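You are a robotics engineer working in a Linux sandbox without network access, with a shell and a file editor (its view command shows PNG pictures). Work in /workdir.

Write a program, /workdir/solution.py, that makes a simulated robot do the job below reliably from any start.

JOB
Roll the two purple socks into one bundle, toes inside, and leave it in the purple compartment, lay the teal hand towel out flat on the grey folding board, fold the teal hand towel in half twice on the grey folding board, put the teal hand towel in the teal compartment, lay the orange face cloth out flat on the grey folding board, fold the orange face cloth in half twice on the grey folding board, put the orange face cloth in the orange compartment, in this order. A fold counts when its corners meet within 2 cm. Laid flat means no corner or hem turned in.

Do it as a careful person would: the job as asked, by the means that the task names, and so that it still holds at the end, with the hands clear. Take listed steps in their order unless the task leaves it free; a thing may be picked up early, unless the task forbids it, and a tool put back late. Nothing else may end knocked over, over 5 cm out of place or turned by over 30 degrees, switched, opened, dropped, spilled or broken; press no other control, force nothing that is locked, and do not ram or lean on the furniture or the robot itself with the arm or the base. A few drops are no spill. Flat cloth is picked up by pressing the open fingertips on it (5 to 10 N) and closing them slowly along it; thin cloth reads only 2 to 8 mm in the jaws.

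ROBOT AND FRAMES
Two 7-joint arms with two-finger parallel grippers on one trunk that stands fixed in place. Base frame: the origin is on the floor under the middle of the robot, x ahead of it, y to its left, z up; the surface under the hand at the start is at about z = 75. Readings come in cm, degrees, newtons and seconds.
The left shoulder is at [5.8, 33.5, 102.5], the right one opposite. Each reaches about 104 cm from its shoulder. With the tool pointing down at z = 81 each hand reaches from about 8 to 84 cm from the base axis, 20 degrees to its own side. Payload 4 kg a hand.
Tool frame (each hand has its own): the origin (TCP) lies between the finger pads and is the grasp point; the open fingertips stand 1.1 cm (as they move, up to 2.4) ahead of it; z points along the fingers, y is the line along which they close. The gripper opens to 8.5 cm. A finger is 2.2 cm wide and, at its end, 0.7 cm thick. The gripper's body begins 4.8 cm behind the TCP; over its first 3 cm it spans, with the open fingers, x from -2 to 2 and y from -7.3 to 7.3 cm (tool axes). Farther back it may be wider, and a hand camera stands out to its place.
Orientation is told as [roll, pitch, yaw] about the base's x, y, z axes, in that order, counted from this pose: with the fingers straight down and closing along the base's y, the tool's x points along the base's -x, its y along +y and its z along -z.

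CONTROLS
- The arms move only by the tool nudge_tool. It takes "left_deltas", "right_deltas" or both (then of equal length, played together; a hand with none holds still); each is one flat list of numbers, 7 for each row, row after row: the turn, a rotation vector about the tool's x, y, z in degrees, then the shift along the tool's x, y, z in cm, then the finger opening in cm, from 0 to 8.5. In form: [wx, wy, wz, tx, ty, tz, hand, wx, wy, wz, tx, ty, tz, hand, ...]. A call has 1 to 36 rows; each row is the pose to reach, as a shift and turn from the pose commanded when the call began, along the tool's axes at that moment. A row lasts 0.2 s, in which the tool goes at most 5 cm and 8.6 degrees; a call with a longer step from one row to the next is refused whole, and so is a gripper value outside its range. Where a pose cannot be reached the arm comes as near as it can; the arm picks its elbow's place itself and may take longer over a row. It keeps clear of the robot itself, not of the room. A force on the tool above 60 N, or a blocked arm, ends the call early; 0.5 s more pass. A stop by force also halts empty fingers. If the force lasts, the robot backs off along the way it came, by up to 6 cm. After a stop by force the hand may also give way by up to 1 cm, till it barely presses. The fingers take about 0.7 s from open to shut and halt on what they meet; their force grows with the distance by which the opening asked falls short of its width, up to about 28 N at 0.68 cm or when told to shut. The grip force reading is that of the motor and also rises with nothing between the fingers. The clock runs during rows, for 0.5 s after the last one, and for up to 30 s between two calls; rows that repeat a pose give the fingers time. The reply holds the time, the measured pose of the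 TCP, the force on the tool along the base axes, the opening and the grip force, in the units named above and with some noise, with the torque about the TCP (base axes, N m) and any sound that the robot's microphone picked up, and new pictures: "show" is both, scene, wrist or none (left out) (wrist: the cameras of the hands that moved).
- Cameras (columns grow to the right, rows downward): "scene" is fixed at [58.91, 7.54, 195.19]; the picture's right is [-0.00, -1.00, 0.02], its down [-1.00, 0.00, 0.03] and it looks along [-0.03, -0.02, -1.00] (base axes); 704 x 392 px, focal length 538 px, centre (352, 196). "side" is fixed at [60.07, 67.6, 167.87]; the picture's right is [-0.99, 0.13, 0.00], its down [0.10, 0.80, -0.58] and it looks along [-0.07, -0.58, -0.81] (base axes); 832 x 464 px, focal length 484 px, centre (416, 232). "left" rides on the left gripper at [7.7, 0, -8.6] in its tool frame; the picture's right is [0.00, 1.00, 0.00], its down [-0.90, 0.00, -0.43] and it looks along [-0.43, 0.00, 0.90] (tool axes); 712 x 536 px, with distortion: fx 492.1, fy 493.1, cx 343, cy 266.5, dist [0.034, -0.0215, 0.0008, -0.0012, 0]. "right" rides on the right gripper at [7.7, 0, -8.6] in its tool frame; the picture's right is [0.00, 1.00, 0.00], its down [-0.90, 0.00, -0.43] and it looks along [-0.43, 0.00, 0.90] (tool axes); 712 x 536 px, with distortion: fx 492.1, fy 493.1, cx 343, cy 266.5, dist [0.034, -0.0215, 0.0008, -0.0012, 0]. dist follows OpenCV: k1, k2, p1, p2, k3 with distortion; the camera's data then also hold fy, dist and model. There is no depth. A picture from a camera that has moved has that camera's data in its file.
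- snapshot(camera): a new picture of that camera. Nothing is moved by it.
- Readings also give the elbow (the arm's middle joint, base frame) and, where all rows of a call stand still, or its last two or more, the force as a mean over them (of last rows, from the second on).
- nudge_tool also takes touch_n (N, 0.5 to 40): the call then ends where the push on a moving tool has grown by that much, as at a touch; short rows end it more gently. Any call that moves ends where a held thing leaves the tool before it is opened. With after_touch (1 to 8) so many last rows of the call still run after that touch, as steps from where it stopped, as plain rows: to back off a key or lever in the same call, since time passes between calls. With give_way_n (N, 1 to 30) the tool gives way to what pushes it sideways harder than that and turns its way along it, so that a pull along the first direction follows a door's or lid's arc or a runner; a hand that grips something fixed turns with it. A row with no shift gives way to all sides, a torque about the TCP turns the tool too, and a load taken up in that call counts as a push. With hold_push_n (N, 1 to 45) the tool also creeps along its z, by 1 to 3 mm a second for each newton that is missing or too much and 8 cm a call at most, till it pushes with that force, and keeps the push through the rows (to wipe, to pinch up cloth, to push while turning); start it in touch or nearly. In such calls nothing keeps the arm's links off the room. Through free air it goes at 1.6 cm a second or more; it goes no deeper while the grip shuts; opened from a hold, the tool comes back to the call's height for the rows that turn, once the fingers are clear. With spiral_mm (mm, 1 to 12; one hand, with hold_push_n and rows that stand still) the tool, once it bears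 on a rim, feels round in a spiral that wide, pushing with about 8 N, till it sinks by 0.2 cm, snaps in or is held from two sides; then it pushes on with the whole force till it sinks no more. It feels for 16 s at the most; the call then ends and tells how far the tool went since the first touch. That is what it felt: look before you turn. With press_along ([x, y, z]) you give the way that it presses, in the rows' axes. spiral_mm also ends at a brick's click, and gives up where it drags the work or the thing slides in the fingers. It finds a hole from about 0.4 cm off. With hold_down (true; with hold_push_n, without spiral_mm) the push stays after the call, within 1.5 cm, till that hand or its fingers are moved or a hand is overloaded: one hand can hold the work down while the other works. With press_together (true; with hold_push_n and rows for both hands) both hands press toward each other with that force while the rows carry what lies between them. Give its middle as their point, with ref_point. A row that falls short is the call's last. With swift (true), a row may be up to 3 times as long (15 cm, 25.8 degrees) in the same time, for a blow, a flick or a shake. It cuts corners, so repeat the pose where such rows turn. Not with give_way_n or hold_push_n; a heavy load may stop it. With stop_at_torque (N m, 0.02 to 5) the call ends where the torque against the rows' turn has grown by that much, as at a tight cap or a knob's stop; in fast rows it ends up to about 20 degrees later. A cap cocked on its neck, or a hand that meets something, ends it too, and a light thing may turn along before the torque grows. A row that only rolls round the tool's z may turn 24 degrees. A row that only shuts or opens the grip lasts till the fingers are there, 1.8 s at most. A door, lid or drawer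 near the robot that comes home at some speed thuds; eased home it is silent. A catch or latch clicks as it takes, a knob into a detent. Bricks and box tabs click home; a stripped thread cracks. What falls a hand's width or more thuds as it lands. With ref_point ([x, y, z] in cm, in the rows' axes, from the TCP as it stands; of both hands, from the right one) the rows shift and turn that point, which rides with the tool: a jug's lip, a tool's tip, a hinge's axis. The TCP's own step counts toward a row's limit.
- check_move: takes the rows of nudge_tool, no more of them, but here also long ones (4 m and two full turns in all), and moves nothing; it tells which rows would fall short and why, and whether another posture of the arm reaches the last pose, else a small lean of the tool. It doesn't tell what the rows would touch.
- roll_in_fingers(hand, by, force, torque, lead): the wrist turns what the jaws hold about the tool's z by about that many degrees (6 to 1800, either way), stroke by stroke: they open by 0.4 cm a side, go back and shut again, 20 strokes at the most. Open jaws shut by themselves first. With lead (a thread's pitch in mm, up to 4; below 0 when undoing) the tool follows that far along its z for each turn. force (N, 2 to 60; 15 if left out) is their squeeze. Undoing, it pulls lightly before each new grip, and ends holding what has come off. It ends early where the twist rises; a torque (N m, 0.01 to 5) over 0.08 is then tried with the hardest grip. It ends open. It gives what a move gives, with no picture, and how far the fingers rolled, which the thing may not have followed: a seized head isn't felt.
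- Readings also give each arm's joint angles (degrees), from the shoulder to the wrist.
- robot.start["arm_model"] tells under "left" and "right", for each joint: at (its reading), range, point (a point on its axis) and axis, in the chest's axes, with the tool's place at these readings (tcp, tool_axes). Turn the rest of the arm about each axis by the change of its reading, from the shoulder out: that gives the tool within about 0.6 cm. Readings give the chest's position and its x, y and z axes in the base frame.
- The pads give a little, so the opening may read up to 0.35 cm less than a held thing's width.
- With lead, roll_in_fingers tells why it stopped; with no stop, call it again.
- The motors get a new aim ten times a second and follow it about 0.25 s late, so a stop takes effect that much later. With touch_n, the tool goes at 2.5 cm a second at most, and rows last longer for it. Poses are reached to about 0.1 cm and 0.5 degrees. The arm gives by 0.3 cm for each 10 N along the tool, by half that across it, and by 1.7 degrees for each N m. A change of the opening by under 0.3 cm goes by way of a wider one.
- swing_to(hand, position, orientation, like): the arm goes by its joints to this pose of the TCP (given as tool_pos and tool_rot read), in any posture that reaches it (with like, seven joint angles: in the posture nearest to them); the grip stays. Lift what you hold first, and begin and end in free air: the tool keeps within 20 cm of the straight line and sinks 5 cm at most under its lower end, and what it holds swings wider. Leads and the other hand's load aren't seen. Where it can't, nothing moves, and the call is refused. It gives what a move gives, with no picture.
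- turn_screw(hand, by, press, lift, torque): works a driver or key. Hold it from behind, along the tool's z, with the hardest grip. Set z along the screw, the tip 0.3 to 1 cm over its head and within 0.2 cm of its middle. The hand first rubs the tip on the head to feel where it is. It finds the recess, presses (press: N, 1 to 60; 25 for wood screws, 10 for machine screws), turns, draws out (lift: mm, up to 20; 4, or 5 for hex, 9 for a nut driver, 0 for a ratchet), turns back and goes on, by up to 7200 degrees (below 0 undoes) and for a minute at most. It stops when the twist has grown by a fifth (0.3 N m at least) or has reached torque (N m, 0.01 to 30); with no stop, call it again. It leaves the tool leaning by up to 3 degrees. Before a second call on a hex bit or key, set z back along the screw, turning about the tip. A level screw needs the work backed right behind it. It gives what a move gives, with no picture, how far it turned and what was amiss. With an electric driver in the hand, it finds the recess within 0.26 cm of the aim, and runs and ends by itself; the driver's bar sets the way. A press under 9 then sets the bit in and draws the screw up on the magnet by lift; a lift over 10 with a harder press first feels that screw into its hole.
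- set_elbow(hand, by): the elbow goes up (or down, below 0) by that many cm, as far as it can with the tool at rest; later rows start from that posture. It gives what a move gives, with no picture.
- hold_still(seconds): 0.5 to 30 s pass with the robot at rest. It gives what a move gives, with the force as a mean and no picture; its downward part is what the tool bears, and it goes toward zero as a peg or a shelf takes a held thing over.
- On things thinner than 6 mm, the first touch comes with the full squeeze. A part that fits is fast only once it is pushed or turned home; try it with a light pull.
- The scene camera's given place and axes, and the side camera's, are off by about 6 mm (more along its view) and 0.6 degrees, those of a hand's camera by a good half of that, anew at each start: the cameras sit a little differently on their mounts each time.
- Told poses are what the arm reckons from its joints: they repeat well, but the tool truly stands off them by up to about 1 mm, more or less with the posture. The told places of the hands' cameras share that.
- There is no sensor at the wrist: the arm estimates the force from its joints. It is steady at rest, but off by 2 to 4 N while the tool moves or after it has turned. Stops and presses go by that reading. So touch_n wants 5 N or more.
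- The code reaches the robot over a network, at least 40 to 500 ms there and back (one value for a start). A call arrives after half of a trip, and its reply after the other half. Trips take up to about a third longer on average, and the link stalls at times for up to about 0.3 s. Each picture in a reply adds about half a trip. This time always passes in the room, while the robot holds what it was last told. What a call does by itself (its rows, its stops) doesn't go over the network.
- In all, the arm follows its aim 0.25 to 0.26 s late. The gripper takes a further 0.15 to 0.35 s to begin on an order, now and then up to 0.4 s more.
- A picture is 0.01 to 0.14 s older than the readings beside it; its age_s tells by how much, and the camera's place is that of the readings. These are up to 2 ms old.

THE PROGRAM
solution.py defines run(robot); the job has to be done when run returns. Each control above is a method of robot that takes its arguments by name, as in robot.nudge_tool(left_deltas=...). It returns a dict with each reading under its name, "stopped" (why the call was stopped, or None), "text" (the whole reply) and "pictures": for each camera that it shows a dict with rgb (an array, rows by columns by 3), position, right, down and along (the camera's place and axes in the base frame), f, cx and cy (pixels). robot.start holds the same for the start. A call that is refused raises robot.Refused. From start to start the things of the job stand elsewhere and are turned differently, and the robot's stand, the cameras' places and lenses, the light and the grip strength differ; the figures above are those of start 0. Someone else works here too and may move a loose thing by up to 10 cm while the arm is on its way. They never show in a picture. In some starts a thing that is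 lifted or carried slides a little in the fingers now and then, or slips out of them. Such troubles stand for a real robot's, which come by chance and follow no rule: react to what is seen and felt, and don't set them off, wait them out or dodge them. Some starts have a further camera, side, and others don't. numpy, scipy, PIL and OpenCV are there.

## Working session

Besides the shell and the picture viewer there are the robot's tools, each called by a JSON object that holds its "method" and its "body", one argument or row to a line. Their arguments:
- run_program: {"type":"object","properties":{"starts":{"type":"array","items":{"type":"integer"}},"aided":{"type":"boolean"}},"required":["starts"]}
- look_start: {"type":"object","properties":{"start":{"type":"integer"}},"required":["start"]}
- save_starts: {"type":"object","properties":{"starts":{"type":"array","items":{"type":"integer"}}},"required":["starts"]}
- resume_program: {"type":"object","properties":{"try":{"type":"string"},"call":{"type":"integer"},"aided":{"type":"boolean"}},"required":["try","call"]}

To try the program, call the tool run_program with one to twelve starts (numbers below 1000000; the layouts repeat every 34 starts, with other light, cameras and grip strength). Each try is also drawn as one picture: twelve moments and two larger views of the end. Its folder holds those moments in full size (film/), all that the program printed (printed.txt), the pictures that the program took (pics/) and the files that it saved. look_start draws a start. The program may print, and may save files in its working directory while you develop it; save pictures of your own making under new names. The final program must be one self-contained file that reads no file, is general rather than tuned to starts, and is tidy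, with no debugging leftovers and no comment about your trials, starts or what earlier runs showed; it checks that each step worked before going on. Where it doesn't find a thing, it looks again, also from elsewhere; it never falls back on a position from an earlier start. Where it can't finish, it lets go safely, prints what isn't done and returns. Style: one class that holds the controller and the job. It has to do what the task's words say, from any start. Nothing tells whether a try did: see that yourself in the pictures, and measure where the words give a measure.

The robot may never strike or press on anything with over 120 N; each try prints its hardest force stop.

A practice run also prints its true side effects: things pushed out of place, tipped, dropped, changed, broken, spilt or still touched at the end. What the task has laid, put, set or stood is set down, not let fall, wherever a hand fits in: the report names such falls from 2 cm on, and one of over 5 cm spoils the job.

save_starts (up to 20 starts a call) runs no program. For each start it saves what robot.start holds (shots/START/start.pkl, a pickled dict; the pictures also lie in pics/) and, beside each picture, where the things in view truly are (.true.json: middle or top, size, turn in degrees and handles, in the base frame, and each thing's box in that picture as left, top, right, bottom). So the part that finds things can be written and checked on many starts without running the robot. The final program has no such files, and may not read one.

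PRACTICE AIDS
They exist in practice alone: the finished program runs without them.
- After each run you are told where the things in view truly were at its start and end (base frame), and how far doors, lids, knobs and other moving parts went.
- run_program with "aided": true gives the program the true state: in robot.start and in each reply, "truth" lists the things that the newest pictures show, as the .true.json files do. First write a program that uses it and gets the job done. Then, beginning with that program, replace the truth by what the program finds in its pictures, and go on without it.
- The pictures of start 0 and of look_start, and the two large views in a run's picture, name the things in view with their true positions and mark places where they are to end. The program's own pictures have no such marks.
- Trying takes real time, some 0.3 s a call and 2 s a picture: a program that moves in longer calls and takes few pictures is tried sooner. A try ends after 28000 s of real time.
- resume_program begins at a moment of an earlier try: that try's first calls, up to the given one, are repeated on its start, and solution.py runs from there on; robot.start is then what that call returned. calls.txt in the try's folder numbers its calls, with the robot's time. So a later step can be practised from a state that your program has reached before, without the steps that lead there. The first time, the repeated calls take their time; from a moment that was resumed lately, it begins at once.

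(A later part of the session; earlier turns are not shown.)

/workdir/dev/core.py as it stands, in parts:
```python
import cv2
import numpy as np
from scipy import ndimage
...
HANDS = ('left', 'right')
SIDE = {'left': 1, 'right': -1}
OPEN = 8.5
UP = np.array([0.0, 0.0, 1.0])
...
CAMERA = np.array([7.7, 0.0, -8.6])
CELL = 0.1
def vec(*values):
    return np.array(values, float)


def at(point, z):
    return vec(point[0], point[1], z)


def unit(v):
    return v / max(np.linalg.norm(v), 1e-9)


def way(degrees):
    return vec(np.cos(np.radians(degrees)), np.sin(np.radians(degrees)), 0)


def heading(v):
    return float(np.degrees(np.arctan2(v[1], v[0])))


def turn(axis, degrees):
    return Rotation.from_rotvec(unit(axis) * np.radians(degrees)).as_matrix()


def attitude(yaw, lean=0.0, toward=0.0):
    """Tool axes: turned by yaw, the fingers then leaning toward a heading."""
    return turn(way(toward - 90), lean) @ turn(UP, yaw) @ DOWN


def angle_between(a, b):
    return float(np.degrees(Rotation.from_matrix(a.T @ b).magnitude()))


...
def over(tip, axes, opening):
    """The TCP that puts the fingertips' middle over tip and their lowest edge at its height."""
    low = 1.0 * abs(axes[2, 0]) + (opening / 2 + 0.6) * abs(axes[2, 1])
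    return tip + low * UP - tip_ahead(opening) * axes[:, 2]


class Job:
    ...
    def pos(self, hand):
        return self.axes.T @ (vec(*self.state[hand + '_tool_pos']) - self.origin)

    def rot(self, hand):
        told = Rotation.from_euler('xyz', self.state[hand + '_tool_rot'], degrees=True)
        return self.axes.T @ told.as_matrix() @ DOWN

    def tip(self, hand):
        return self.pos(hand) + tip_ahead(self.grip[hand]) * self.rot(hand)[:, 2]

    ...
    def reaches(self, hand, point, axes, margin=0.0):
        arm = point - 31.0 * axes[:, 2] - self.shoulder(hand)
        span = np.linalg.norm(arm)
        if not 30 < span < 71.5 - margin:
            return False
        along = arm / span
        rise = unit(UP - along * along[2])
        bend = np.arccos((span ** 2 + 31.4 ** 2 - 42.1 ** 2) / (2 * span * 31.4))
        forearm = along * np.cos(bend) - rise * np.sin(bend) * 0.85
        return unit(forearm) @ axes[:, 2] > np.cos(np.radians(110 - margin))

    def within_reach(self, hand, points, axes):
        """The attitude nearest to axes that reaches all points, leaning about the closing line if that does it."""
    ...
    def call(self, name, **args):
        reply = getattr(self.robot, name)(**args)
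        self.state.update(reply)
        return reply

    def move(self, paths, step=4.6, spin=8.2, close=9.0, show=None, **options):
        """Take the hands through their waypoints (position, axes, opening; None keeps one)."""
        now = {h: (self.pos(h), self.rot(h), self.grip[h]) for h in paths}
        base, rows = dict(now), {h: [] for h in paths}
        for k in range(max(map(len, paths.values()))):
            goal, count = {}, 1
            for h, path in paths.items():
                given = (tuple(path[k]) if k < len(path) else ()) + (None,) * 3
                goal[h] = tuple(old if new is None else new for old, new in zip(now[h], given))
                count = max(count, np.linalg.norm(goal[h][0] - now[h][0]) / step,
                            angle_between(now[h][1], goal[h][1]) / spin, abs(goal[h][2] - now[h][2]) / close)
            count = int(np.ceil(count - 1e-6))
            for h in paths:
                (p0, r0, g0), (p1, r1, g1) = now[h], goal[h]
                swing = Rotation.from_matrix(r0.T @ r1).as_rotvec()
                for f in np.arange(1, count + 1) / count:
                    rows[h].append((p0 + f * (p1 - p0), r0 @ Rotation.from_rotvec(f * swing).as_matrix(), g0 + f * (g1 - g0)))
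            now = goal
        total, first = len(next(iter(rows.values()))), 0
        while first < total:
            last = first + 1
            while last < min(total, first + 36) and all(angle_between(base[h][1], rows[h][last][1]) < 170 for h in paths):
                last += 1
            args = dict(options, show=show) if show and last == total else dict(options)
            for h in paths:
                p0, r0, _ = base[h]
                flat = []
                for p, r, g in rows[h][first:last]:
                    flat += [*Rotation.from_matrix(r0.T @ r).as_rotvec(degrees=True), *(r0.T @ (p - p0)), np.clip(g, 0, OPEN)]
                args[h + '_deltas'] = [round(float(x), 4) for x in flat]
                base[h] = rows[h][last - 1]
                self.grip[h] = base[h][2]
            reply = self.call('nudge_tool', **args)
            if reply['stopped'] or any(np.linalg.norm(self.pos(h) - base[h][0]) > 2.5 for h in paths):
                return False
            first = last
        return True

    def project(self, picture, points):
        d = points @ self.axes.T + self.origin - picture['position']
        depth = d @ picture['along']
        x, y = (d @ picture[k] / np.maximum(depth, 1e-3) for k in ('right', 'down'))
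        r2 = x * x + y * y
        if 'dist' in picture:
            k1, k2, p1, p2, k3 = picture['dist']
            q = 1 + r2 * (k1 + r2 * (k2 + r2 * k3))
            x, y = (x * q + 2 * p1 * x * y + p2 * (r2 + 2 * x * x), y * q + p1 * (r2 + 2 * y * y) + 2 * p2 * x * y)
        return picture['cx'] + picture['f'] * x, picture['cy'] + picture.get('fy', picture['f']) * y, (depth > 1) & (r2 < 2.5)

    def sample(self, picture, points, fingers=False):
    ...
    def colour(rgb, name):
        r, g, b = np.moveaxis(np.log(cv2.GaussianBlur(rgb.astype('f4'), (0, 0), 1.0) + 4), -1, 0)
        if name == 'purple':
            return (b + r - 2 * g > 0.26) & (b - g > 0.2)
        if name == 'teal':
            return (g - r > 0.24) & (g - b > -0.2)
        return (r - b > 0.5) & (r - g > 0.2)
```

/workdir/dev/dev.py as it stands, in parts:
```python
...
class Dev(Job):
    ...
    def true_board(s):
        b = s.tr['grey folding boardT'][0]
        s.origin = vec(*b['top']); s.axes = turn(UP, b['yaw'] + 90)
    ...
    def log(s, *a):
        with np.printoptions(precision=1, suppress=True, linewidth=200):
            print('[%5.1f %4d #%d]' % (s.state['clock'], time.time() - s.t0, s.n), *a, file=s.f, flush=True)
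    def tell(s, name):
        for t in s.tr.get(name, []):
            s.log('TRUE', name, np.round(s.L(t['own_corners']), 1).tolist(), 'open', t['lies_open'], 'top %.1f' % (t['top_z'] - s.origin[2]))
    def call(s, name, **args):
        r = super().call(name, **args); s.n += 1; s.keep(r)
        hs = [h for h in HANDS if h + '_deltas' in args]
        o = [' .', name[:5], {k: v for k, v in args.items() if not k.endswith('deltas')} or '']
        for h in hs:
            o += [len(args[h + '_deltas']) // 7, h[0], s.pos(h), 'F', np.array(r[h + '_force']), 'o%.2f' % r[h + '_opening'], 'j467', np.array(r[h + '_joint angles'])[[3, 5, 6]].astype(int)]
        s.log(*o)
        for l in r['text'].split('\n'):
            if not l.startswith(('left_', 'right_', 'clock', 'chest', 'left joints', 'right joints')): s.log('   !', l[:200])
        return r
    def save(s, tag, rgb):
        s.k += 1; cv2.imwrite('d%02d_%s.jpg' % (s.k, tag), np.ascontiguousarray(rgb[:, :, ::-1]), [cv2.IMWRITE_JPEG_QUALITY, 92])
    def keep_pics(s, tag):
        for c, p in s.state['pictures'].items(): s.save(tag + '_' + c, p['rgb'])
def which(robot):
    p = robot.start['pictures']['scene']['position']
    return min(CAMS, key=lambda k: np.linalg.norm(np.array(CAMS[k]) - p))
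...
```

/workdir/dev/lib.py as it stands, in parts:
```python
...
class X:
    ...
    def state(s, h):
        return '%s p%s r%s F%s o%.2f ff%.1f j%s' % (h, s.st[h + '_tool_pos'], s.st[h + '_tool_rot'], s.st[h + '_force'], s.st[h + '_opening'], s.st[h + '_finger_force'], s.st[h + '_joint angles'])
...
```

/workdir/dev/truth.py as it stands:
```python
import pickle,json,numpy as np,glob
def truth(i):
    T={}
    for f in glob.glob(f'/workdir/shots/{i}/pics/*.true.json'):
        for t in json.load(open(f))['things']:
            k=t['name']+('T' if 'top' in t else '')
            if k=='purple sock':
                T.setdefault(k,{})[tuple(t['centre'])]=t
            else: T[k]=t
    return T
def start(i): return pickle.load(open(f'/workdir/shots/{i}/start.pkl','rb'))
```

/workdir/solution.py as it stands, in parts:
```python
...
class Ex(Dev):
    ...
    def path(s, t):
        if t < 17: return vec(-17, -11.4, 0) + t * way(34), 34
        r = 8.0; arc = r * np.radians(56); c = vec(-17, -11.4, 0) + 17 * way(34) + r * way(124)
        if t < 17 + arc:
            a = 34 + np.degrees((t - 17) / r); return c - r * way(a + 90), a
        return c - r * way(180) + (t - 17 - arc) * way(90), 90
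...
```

View /workdir/pics/m.jpg

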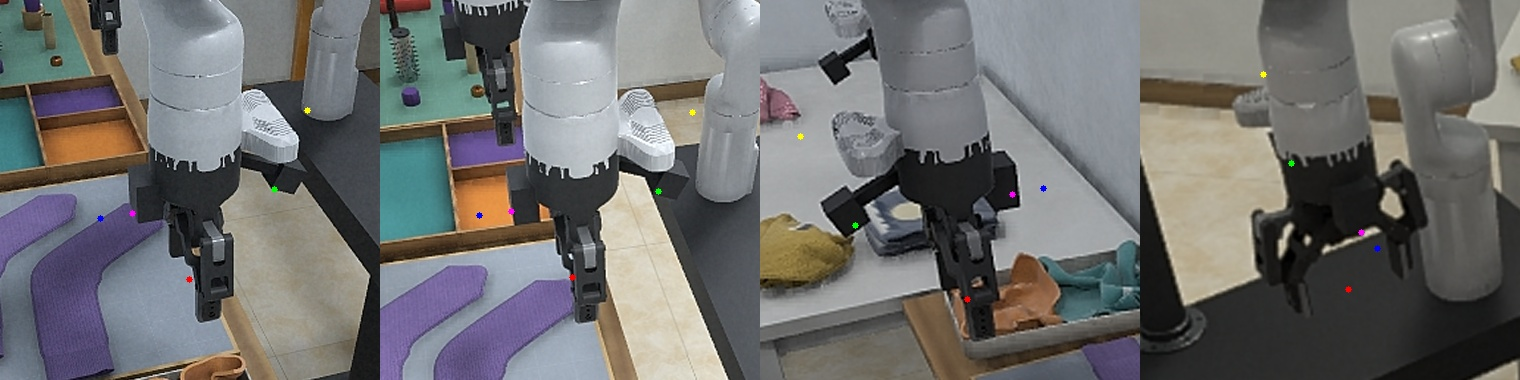

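```bash
cd /workdir; python3 - <<'E'
s=open('dev/core.py').read()
old=s[s.index("        total, first = len(next"):s.index("    def project(")]
new='''        total, first = len(next(iter(rows.values()))), 0
        while first < total:
            last = first + 1
            while last < min(total, first + 36) and all(angle_between(base[h][1], rows[h][last][1]) < 170 for h in paths):
                last += 1
            args = dict(options, show=show) if show and last == total else dict(options)
            for h in paths:
                p0, r0, _ = base[h]
                flat = []
                for p, r, g in rows[h][first:last]:
                    flat += [*Rotation.from_matrix(r0.T @ r).as_rotvec(degrees=True), *(r0.T @ (p - p0)), np.clip(g, 0, OPEN)]
                args[h + '_deltas'] = [round(float(x), 4) for x in flat]
                base[h] = rows[h][last - 1]
                self.grip[h] = base[h][2]
            stopped = self.call('nudge_tool', **args)['stopped']
            if stopped and 'left the tool' in stopped and retries:
                done = min(first + int(re.search(r'row (\\d+)', stopped).group(1)) - 1, total - 1)
                for h in paths:
                    self.grip[h] = rows[h][done][2]
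                rest = {h: rows[h][done:] for h in paths}
                if 'hold_push_n' in options:
                    rest = {h: [(None, None, g) for _, _, g in rest[h]] for h in paths}
                return self.move(rest, step * 1.02, spin * 1.02, 9.0, show, retries - 1, **options)
            if stopped or any(np.linalg.norm(self.pos(h) - base[h][0]) > 2.5 for h in paths):
                return False
            first = last
        return True

'''
s=s.replace(old,new).replace("show=None, **options):\n        \"\"\"Take","show=None, retries=3, **options):\n        \"\"\"Take").replace("import cv2\n","import re\n\nimport cv2\n")
s=s.replace("        if not 30 < span < 71.5 - margin:\n","        if not 30 < span < 71.5 - margin or np.linalg.norm(arm - 42 * UP) < 37:\n")
open('dev/core.py','w').write(s)
d=open('dev/dev.py').read()
d=d.replace("'j467', np.array(r[h + '_joint angles'])[[3, 5, 6]].astype(int)","'j', ','.join('%d' % j for j in r[h + '_joint angles'])")
open('dev/dev.py','w').write(d)
E
cat > dev/e4.py <<'E'

U, W = np.meshgrid(np.arange(24, -24, -CELL), np.arange(27, -27, -CELL), indexing='ij')
def grid(z): return np.stack([U, W, U * 0 + z], -1)
def largest(m):
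    lab, n = ndimage.label(m)
    return lab == 1 + np.argmax(np.bincount(lab.ravel())[1:]) if n else m
def outline(m):
    c = max(cv2.findContours(m.astype('u1'), cv2.RETR_EXTERNAL, cv2.CHAIN_APPROX_NONE)[0], key=len)[:, 0]
    p = grid(0)[c[:, 1], c[:, 0]]; p = ndimage.gaussian_filter1d(p, 1.5, axis=0, mode='wrap')
    p = np.vstack([p, p[:1]]); s = np.r_[0, np.cumsum(np.linalg.norm(np.diff(p, axis=0), axis=1))]
    t = np.arange(0, s[-1], .1); p = np.stack([np.interp(t, s, p[:, k]) for k in range(3)], -1)
    return p if np.cross(p, np.roll(p, -1, 0))[:, 2].sum() > 0 else p[::-1]
def corners(p):
    n = len(p); a = np.roll(p, -22, 0) - p; b = np.roll(p, 22, 0) - p
    ang = np.degrees(np.arctan2(np.cross(a, b)[:, 2], (a * b).sum(1))) % 360
    out = []
    for i in np.flatnonzero((ang == ndimage.minimum_filter1d(ang, 31, mode='wrap')) & (ang < 140)):
        e = [unit(p[(i + s * 32) % n] - p[(i + s * 8) % n]) for s in (1, -1)]
        run = []
        for s, d in zip((1, -1), e):
            q = p[(i + s * np.arange(8, n // 3)) % n]; k = 25
            while k < len(q) and np.abs(np.cross(q[:k] - q[0], unit(q[k] - q[0]))[:, 2]).max() < .35 + .002 * k: k += 5
            run.append(k / 10 + .5)
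        out.append(dict(p=p[i], e=e, angle=np.degrees(np.arccos(e[0] @ e[1])), run=run, inward=unit(e[0] + e[1])))
    return out
OTHER = {'left': 'right', 'right': 'left'}
NAMES = {'teal': 'teal hand towel', 'orange': 'orange face cloth'}
class Ex(Dev):
    def fit(s, h, tip, R, w=0):
        R = s.within_reach(h, over(tip, R, w), R); return over(tip, R, w), R
    def held(s, h): return s.state[h + '_opening'] > 0.1
    def pinch(s, spec, push=7, show=None, up=5):
        P = {h: s.fit(h, *spec[h]) for h in spec}
        s.move({h: [(p + up * UP, R, spec[h][2]), (p + 1.5 * UP,), (p + .3 * UP,)] for h, (p, R) in P.items()})
        s.move({h: [(), (), ()] + [(s.pos(h) + .02 * (k % 2) * s.rot(h)[:, 0], None, spec[h][2] * f) for k, f in enumerate(np.linspace(1, 0, 7)[1:], 1)] + [(), ()] for h in spec}, hold_push_n=push, show=show)
    def eye(s, h, u=-3, v=None, hgt=38):
        R = attitude(90 * SIDE[h], 25, -90 * SIDE[h]); p = vec(u, 14 * SIDE[h] if v is None else v, hgt) - R @ CAMERA
        return p, s.within_reach(h, p, R), OPEN
    def top(s, hands=HANDS, z=0.3, tag='top', move=True):
        if move: s.move({h: [(at(s.pos(h), max(s.pos(h)[2], 12)), None, None), s.eye(h), ()] for h in hands}, step=9, spin=16, swift=True, show='wrist')
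        out = np.zeros(U.shape + (3,), 'u1'); seen = np.zeros(U.shape, bool)
        for h in hands:
            rgb, ok = s.sample(s.state['pictures'][h], grid(z), True)
            use = ok & (~seen | (W * SIDE[h] > 0)); out[use] = rgb[use]; seen |= ok
        s.save(tag, out); s.seen = seen; return out
    def cloth(s, rgb, name):
        m = s.colour(rgb, name) & s.seen & (np.abs(U) < 18) & (np.abs(W) < 21)
        m = cv2.morphologyEx(m.astype('u1'), cv2.MORPH_OPEN, np.ones((3, 3)))
        if name == 'teal':
            c = cv2.morphologyEx(m, cv2.MORPH_CLOSE, cv2.getStructuringElement(2, (31, 31)))
            g = rgb.astype('f4')[..., 1]; m = m | (c & (g > np.median(g[m > 0]) * 1.1))
        return ndimage.binary_fill_holes(largest(m > 0))
    def stack(s):
        s.pinch({'left': (vec(11.3, 12.5, .3), attitude(0), 2.5), 'right': (vec(-2.6, -11.3, .3), attitude(-56), 2.5)})
        d = vec(-12.3, 6, 0)
        s.move({h: [(s.pos(h) + 4 * UP,), (s.pos(h) + d + 4 * UP,), (s.pos(h) + d + .8 * UP,), (None, None, 3), (), (s.pos(h) + d + 10 * UP,)] for h in HANDS}, step=2.5)
    def socks(s, lean, w0, dw, l0, dl, sweep):
        s.stack(); h = 'left'
        s.move({'right': [(vec(-8, -32, 25),)], 'left': [(vec(-8, 10, 17), attitude(60))]}, step=9, spin=16, swift=True)
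        p, a = vec(-17, -11.4, 0), 34
        for i in range(10):
            s.move({h: [(*s.fit(h, at(p + 4 * way(a) + 1.5 * way(a + 90), 15), attitude(a + 90)), OPEN), ()]}, step=9, spin=16, swift=True, show='wrist')
            rgb, s.seen = s.sample(s.state['pictures'][h], grid(0.8), True); s.keep_pics('look%d' % i); s.tell('purple sock')
            P = grid(0)[largest(s.colour(rgb, 'purple') & s.seen)]
            near = P[np.linalg.norm(P - p, axis=1) < 12]; t = (near - p) @ way(a); rear = np.percentile(t, 1.0)
            k = t < rear + 3; p = p + rear * way(a) + ((near[k] - p) @ way(a + 90)).mean() * way(a + 90)
            l = l0 + dl * i; w = w0 + dw * i
            c = p + l * way(a); r = np.linalg.norm(P - c, axis=1); k = (np.abs(r - 7) < 1) & ((P - c) @ way(a) > 2)
            left = np.percentile((P - p) @ way(a), 99)
            s.log('flip', i, p, a, 'left', left)
            if left < l + 4 or k.sum() < 100: break
            a2 = heading(P[k].mean(0) - c); a2 = a + np.clip(a2 - a, -25, 25)
            s.pinch({h: (p + way(a) * (w / 2 - 1.0), attitude(a + 90), w)}, 6, 'wrist'); s.keep_pics('grip%d' % i)
            g = s.tip(h); back = -min(l, max(0, (c - vec(-12, -7, 0)) @ way(a))) * way(a) if a < 80 else 0 * c
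            c2 = c + back; th = .5 + .3 * i
            if np.linalg.norm(back) > .5: s.move({h: [(s.pos(h) + back + 1.2 * UP,)]}, step=2.5)
            end = at(c2 + (l - 2) * way(a2), th)
            L = next((x for x in range(lean, 0, -5) if s.reaches(h, over(end, attitude(a2 + 90, x, a2 + 180), 0) + 4 * way(a2) + 3 * UP, attitude(a2 + 90, x, a2 + 180))), 0)
            R1 = attitude((a + a2) / 2 + 90, L / 2, a2 + 180); R2 = attitude(a2 + 90, L, a2 + 180)
            s.move({h: [s.fit(h, at(.6 * (g + back) + .4 * c2, .6 * l), attitude(a + 90)), s.fit(h, at(c2 + .5 * way(a2), l - .5), R1), s.fit(h, end, R2), ()]}, step=2, show='wrist'); s.keep_pics('put%d' % i)
            s.log('lean', L); o = s.state[h + '_opening'] + 2; q = s.pos(h) + (o / 2 - .3) * UP * np.sin(np.radians(L))
            s.move({h: [(q, None, o), (), (q + sweep * way(a2) + .3 * UP,), (q + sweep * way(a2) - 4 * s.rot(h)[:, 2],)]}, step=2)
            p, a = c2, a2
        s.call('snapshot', camera='side'); s.tell('purple sock')
    def clear(s):
        s.pinch({'left': (vec(1, 8, .3), attitude(0), 4), 'right': (vec(4, -12, .3), attitude(0), 4)})
        s.move({'left': [(vec(-4, 14, 30), attitude(20, 10, 0)), (vec(-4, 62, 30), attitude(60, 20, 45)), (None, None, 5), (), (), s.eye('left', v=40)], 'right': [(vec(-6, -18, 26), attitude(0, 10, 0)), (vec(-8, -50, 26), attitude(-30)), (None, None, 5), (), (), (vec(-4, -30, 26), attitude(-90))]})
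    def trail(s, h, name, D):
        """hang from h, lay the low end on the board, and pinch it with the other hand"""
        o, g = OTHER[h], SIDE[h]; u = np.clip(60 - s.origin[0], -6, 4); R = attitude(90 * g, 20, -90 * g)
        mine = [s.fit(h, at(s.tip(h), 18), R), s.fit(h, vec(u, s.tip(h)[1], D + 2), R), s.fit(h, vec(u, -6 * g, D + 2), R), (), (), s.fit(h, vec(u, -3 * g, D - 5), R), s.fit(h, vec(u, 24 * g, D - 27), R), ()]
        away = s.eye(o, u, -30 * g)
        s.move({h: mine, o: [(at(s.pos(o), max(s.pos(o)[2], 14)), None, OPEN), away, (), (), (), (), s.eye(o, u, -8 * g, 32), ()]}, show='wrist')
        rgb = s.top([o], move=False, tag='trail'); s.tell(NAMES[name])
        C = corners(outline(s.cloth(rgb, name))); c = max(C, key=lambda c: np.linalg.norm(c['p'] - at(s.tip(h), 0)))
        s.log('end', c['p'], c['angle'])
        for depth, w in ((1.4, 4.5), (2.5, 5.5), (3.5, 6)):
            yaw = (heading(c['inward']) + 90) % 180; yaw = yaw - 180 if (o == 'right' and yaw > 20) or (o == 'left' and yaw > 165) else yaw
            s.pinch({o: (c['p'] + depth * c['inward'] + .25 * UP, attitude(yaw), w)}, show='wrist', up=7); s.keep_pics('pinch')
            s.move({o: [(s.pos(o) + 5 * UP,), ()]}, step=2, show='wrist'); s.tell(NAMES[name])
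            if s.held(o): return
    def stretch(s, R, z, u, start, most):
        P = {h: s.fit(h, vec(u, start / 2 * SIDE[h], z), R[h]) for h in HANDS}
        s.move({h: [(at(s.pos(h), max(s.pos(h)[2], 14)),), P[h], ()] for h in HANDS})
        s.move({h: [(s.pos(h) + vec(0, (most - start) / 2 * SIDE[h], 0),)] for h in HANDS}, step=.5, touch_n=5, show='wrist', retries=0)
        span = np.linalg.norm(s.tip('left') - s.tip('right')); s.log('span', span); return span
    def spread(s, name, w, depth, lean):
        N = NAMES[name]; D = 42 if name == 'teal' else 35
        C = s.corners(N); g = C[1] + unit(at(C.mean(0) - C[1], 0)) * 4.2; g[2] = -.7
        s.move({'left': [(*s.fit('left', at(g, 15), attitude(90)), 4)]}); s.pinch({'left': (g, attitude(90), 4)})
        s.trail('left', name, D - 3)
        s.move({'left': [(None, None, 4), (), ()]})
        s.trail('right', name, D)
        R = {h: attitude(0, 15, -90 * SIDE[h]) for h in HANDS}
        span = s.stretch(R, 26, 2, D - 12, D + 4) - 1.2; s.keep_pics('diag'); s.tell(N)
        s.move({h: [s.fit(h, vec(u, span / 2 * SIDE[h], z), R[h]) for u, z in ((9, 24), (7, 20), (-5, 8), (-13, 1.0))] + [(None, None, 4), (), ()] for h in HANDS}, step=3)
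        for n in range(3):
            rgb = s.top(); s.tell(N); C = s.corners(N)
            if s.tr[N][0]['lies_open'] > .96 and n: break
            V_ = corners(outline(s.cloth(rgb, name))); s.log('corners', [(c['p'][:2].round(1).tolist(), int(c['angle']), c['run']) for c in V_])
            pairs = [(0, 3), (1, 2)] + ([(0, 1), (2, 3)] if name == 'orange' else [])
            pair = max(pairs, key=lambda q: abs(C[q[0], 1] - C[q[1], 1]) + 3 * (C[q[0], 2] + C[q[1], 2]) - 3 * sum(min(np.linalg.norm(c['p'] - at(C[k], 0)) for c in V_) for k in q))
            pair = sorted(pair, key=lambda k: -C[k, 1]); spec = {}
            for h, k, k2 in zip(HANDS, pair, pair[::-1]):
                c = min(V_, key=lambda c: np.linalg.norm(c['p'] - at(C[k], 0)))
                e = sorted(c['e'], key=lambda e: -e @ (C[k2] - C[k]))
                yaw = (heading(e[1]) + 90) % 180; yaw = yaw if h == 'left' else yaw - 180
                spec[h] = (c['p'] + 1.4 * e[0] + depth * e[1] + .25 * UP, attitude(yaw, 12, heading(e[0])), w)
            s.move({h: [(*s.fit(h, spec[h][0] + 9 * UP, spec[h][1]), w)] for h in HANDS}, step=9, spin=16, swift=True)
            s.pinch(spec, show='wrist'); s.keep_pics('pinch')
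            R = {h: attitude(90 * SIDE[h], 15, -90 * SIDE[h]) for h in HANDS}; E = 33 if name == 'teal' else 22
            span = s.stretch(R, 29, 3, E - 4, E + 8) - 1.0; s.keep_pics('curtain'); s.tell(N)
            s.move({h: [s.fit(h, vec(u, span / 2 * SIDE[h], z), R[h]) for u, z in ((12, 28), (11, 25), (-5, 9), (-14, 2.5), (-15, 1.0))] + [(None, None, 4), (), ()] for h in HANDS}, step=3)
        s.fold1(name, w, depth, lean)
    def box(s, name, tag):
        m = s.cloth(s.top(tag=tag), name); s.tell(NAMES[name]); p = outline(m)
        K = [p[np.argmax(p @ vec(a, b, 0))] for a, b in ((-1, 1), (-1, -1), (1, -1), (1, 1))]
        s.log('box', np.array(K)[:, :2].round(1).tolist(), 'area', m.sum() * CELL ** 2); return K
    def fold1(s, name, w, depth, lean):
        K = s.box(name, 'flat'); spec = {}; paths = {}
        for h, a, b, o in (('left', K[3], K[0], K[2]), ('right', K[2], K[1], K[3])):
            d = unit(b - a); e = unit(o - a); yaw = heading(d) % 360 - 180 + 90 * SIDE[h]
            spec[h] = (a + 1.4 * e + depth * d + .25 * UP, attitude(yaw, 12, heading(e)), w)
            g0 = a + 1.4 * e + 2 * d; g1 = b + 1.4 * e - 2 * d; H = np.linalg.norm(g1 - g0) / 2
            paths[h] = [s.fit(h, g0 + (g1 - g0) * f + z * UP, turn(np.cross(UP, d), lean * f) @ spec[h][1]) for f, z in ((.08, .3 * H), (.3, .75 * H), (.55, .9 * H), (.8, .6 * H + .5), (1, 1.0))] + [()]
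        s.pinch(spec, show='wrist', up=7); s.keep_pics('f1pinch')
        s.move(paths, step=2.5, show='wrist'); s.keep_pics('f1put'); s.tell(NAMES[name])
        s.move({h: [(s.pos(h) + 1.2 * np.sin(np.radians(lean)) * UP, None, 3), (), (), (s.pos(h) + 2.5 * d + 1.5 * UP,), (s.pos(h) + 4 * d + 7 * UP,)] for h in HANDS}, step=2)
        K = s.box(name, 'half'); h = 'right'
        a = (K[0] + K[3]) / 2; b = (K[1] + K[2]) / 2; d = unit(b - a); R = attitude(heading(d) + 90)
        s.move({'left': [s.eye('left', v=40)], h: [(*s.fit(h, a + 10 * UP, R), w)]}, step=9, spin=16, swift=True)
        s.pinch({h: (a + (depth + .5) * d + .3 * UP, R, w + 1)}, show='wrist'); s.keep_pics('f2pinch')
        g0 = a + 2.3 * d; g1 = b - 2.3 * d; H = np.linalg.norm(g1 - g0) / 2
        s.move({h: [s.fit(h, g0 + (g1 - g0) * f + z * UP, turn(np.cross(UP, d), lean * f) @ R) for f, z in ((.08, .3 * H), (.3, .75 * H), (.55, .9 * H), (.8, .6 * H + .5), (1, 1.3))] + [()]}, step=2.5, show='wrist'); s.keep_pics('f2put'); s.tell(NAMES[name])
        s.move({h: [(s.pos(h) + 1.2 * np.sin(np.radians(lean)) * UP, None, 3.5), (), (), (s.pos(h) + 2.5 * d + 1.5 * UP,), (s.pos(h) + 4 * d + 7 * UP,)]}, step=2)
        s.box(name, 'quarter')

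def run(robot):
    s = Ex(robot); k = which(robot); s.true_board()
    if k == 0: s.socks(30, 3.8, .3, 4.5, .4, 2)
    if k == 16: s.socks(15, 4.5, .4, 4.5, .5, 3)
    if k == 3: s.clear(); s.spread('teal', 4, 1.1, 35)
    if k == 29: s.clear(); s.spread('teal', 3.5, 2.2, 20)
    if k == 24: s.clear(); s.spread('orange', 4, 1.1, 35)
    if k == 30: s.clear(); s.spread('orange', 3.5, 2.2, 20)
E
cat dev/core.py dev/dev.py dev/e4.py > solution.py
cat > dev/fake.py <<'E'
"""kinematic stand-in for the robot, to catch coding errors before a real try"""
import sys,os; sys.path.insert(0,'/workdir/dev')
from truth import *
import cv2
from scipy.spatial.transform import Rotation as Rot
R0=np.diag([-1.,1,-1])
class Refused(Exception): pass
class Fake:
    Refused=Refused
    def __init__(s,i):
        s.start=start(i); T=truth(i); s.start['truth']=[t for k,v in T.items() for t in (v.values() if k=='purple sock' else [v])]
        s.st={k:v for k,v in s.start.items() if k!='pictures'}; s.b=T['grey folding boardT']; s.polys=[]
    def pic(s,h):
        if h not in('left','right'): return s.start['pictures'][h]
        R=Rot.from_euler('xyz',s.st[h+'_tool_rot'],degrees=True).as_matrix()@R0; c=dict(s.start['pictures'][h])
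        c['position']=np.array(s.st[h+'_tool_pos'])+R@[7.7,0,-8.6]; c['right']=R@[0,1,0]; c['down']=R@[-.9026,0,-.4305]; c['along']=R@[-.4305,0,.9026]
        from v1 import project
        im=np.full((536,712,3),(125,133,143),'u1'); a=np.radians(s.b['yaw']+90); A=np.array([[np.cos(a),np.sin(a)],[-np.sin(a),np.cos(a)]])
        for col,P in s.polys:
            P=np.c_[np.array(P)@A+s.b['top'][:2],np.full(len(P),76.5)]; x,y,_=project({k:v for k,v in c.items() if k!='dist'},P); cv2.fillPoly(im,[np.c_[x,y].astype('i4')],col)
        c['rgb']=im; return c
    def nudge_tool(s,show=None,**a):
        hs=[h for h in('left','right') if h+'_deltas' in a]
        for h in hs:
            D=np.array(a[h+'_deltas']).reshape(-1,7); assert len(D)<=36
            m=3 if a.get('swift') else 1; E=np.vstack([np.zeros(7),D]); Q=Rot.from_rotvec(E[:,:3],degrees=True)
            assert np.linalg.norm(np.diff(E[:,3:6],axis=0),axis=1).max()<=5*m and np.degrees((Q[:-1].inv()*Q[1:]).magnitude()).max()<=8.6*m
            R=Rot.from_euler('xyz',s.st[h+'_tool_rot'],degrees=True).as_matrix()@R0
            s.st[h+'_tool_pos']=(np.array(s.st[h+'_tool_pos'])+R@D[-1,3:6]).tolist(); s.st[h+'_tool_rot']=Rot.from_matrix(R@Q[-1].as_matrix()@R0).as_euler('xyz',degrees=True).tolist(); s.st[h+'_opening']=max(D[-1,6],.4)
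        s.st['clock']+=len(D)*.2+.8
        return dict(s.st,text='',pictures={h:s.pic(h) for h in (hs if show else [])})
    def snapshot(s,camera): return dict(s.st,text='',pictures={camera:s.pic(camera)})
E
mkdir -p /tmp/t; cd /tmp/t; python3 - <<'E'
import sys; sys.path[:0]=['/workdir','/workdir/dev']
import fake, solution
for i,P in ((0,[((120,80,160),[(4.6,20.7),(-3.3,20.6),(-5.2,2.2),(-16.4,-5.8),(-17.5,-10),(-11.7,-13),(3.6,-1.9)])]),(3,[((70,125,125),[(-16,18),(-16,-18),(8,-18),(8,18)])])):
    r=fake.Fake(i); r.polys=P; solution.run(r); print(r.st['clock'])
E
```

```text
128.39999999999998
155.60000000000002
```

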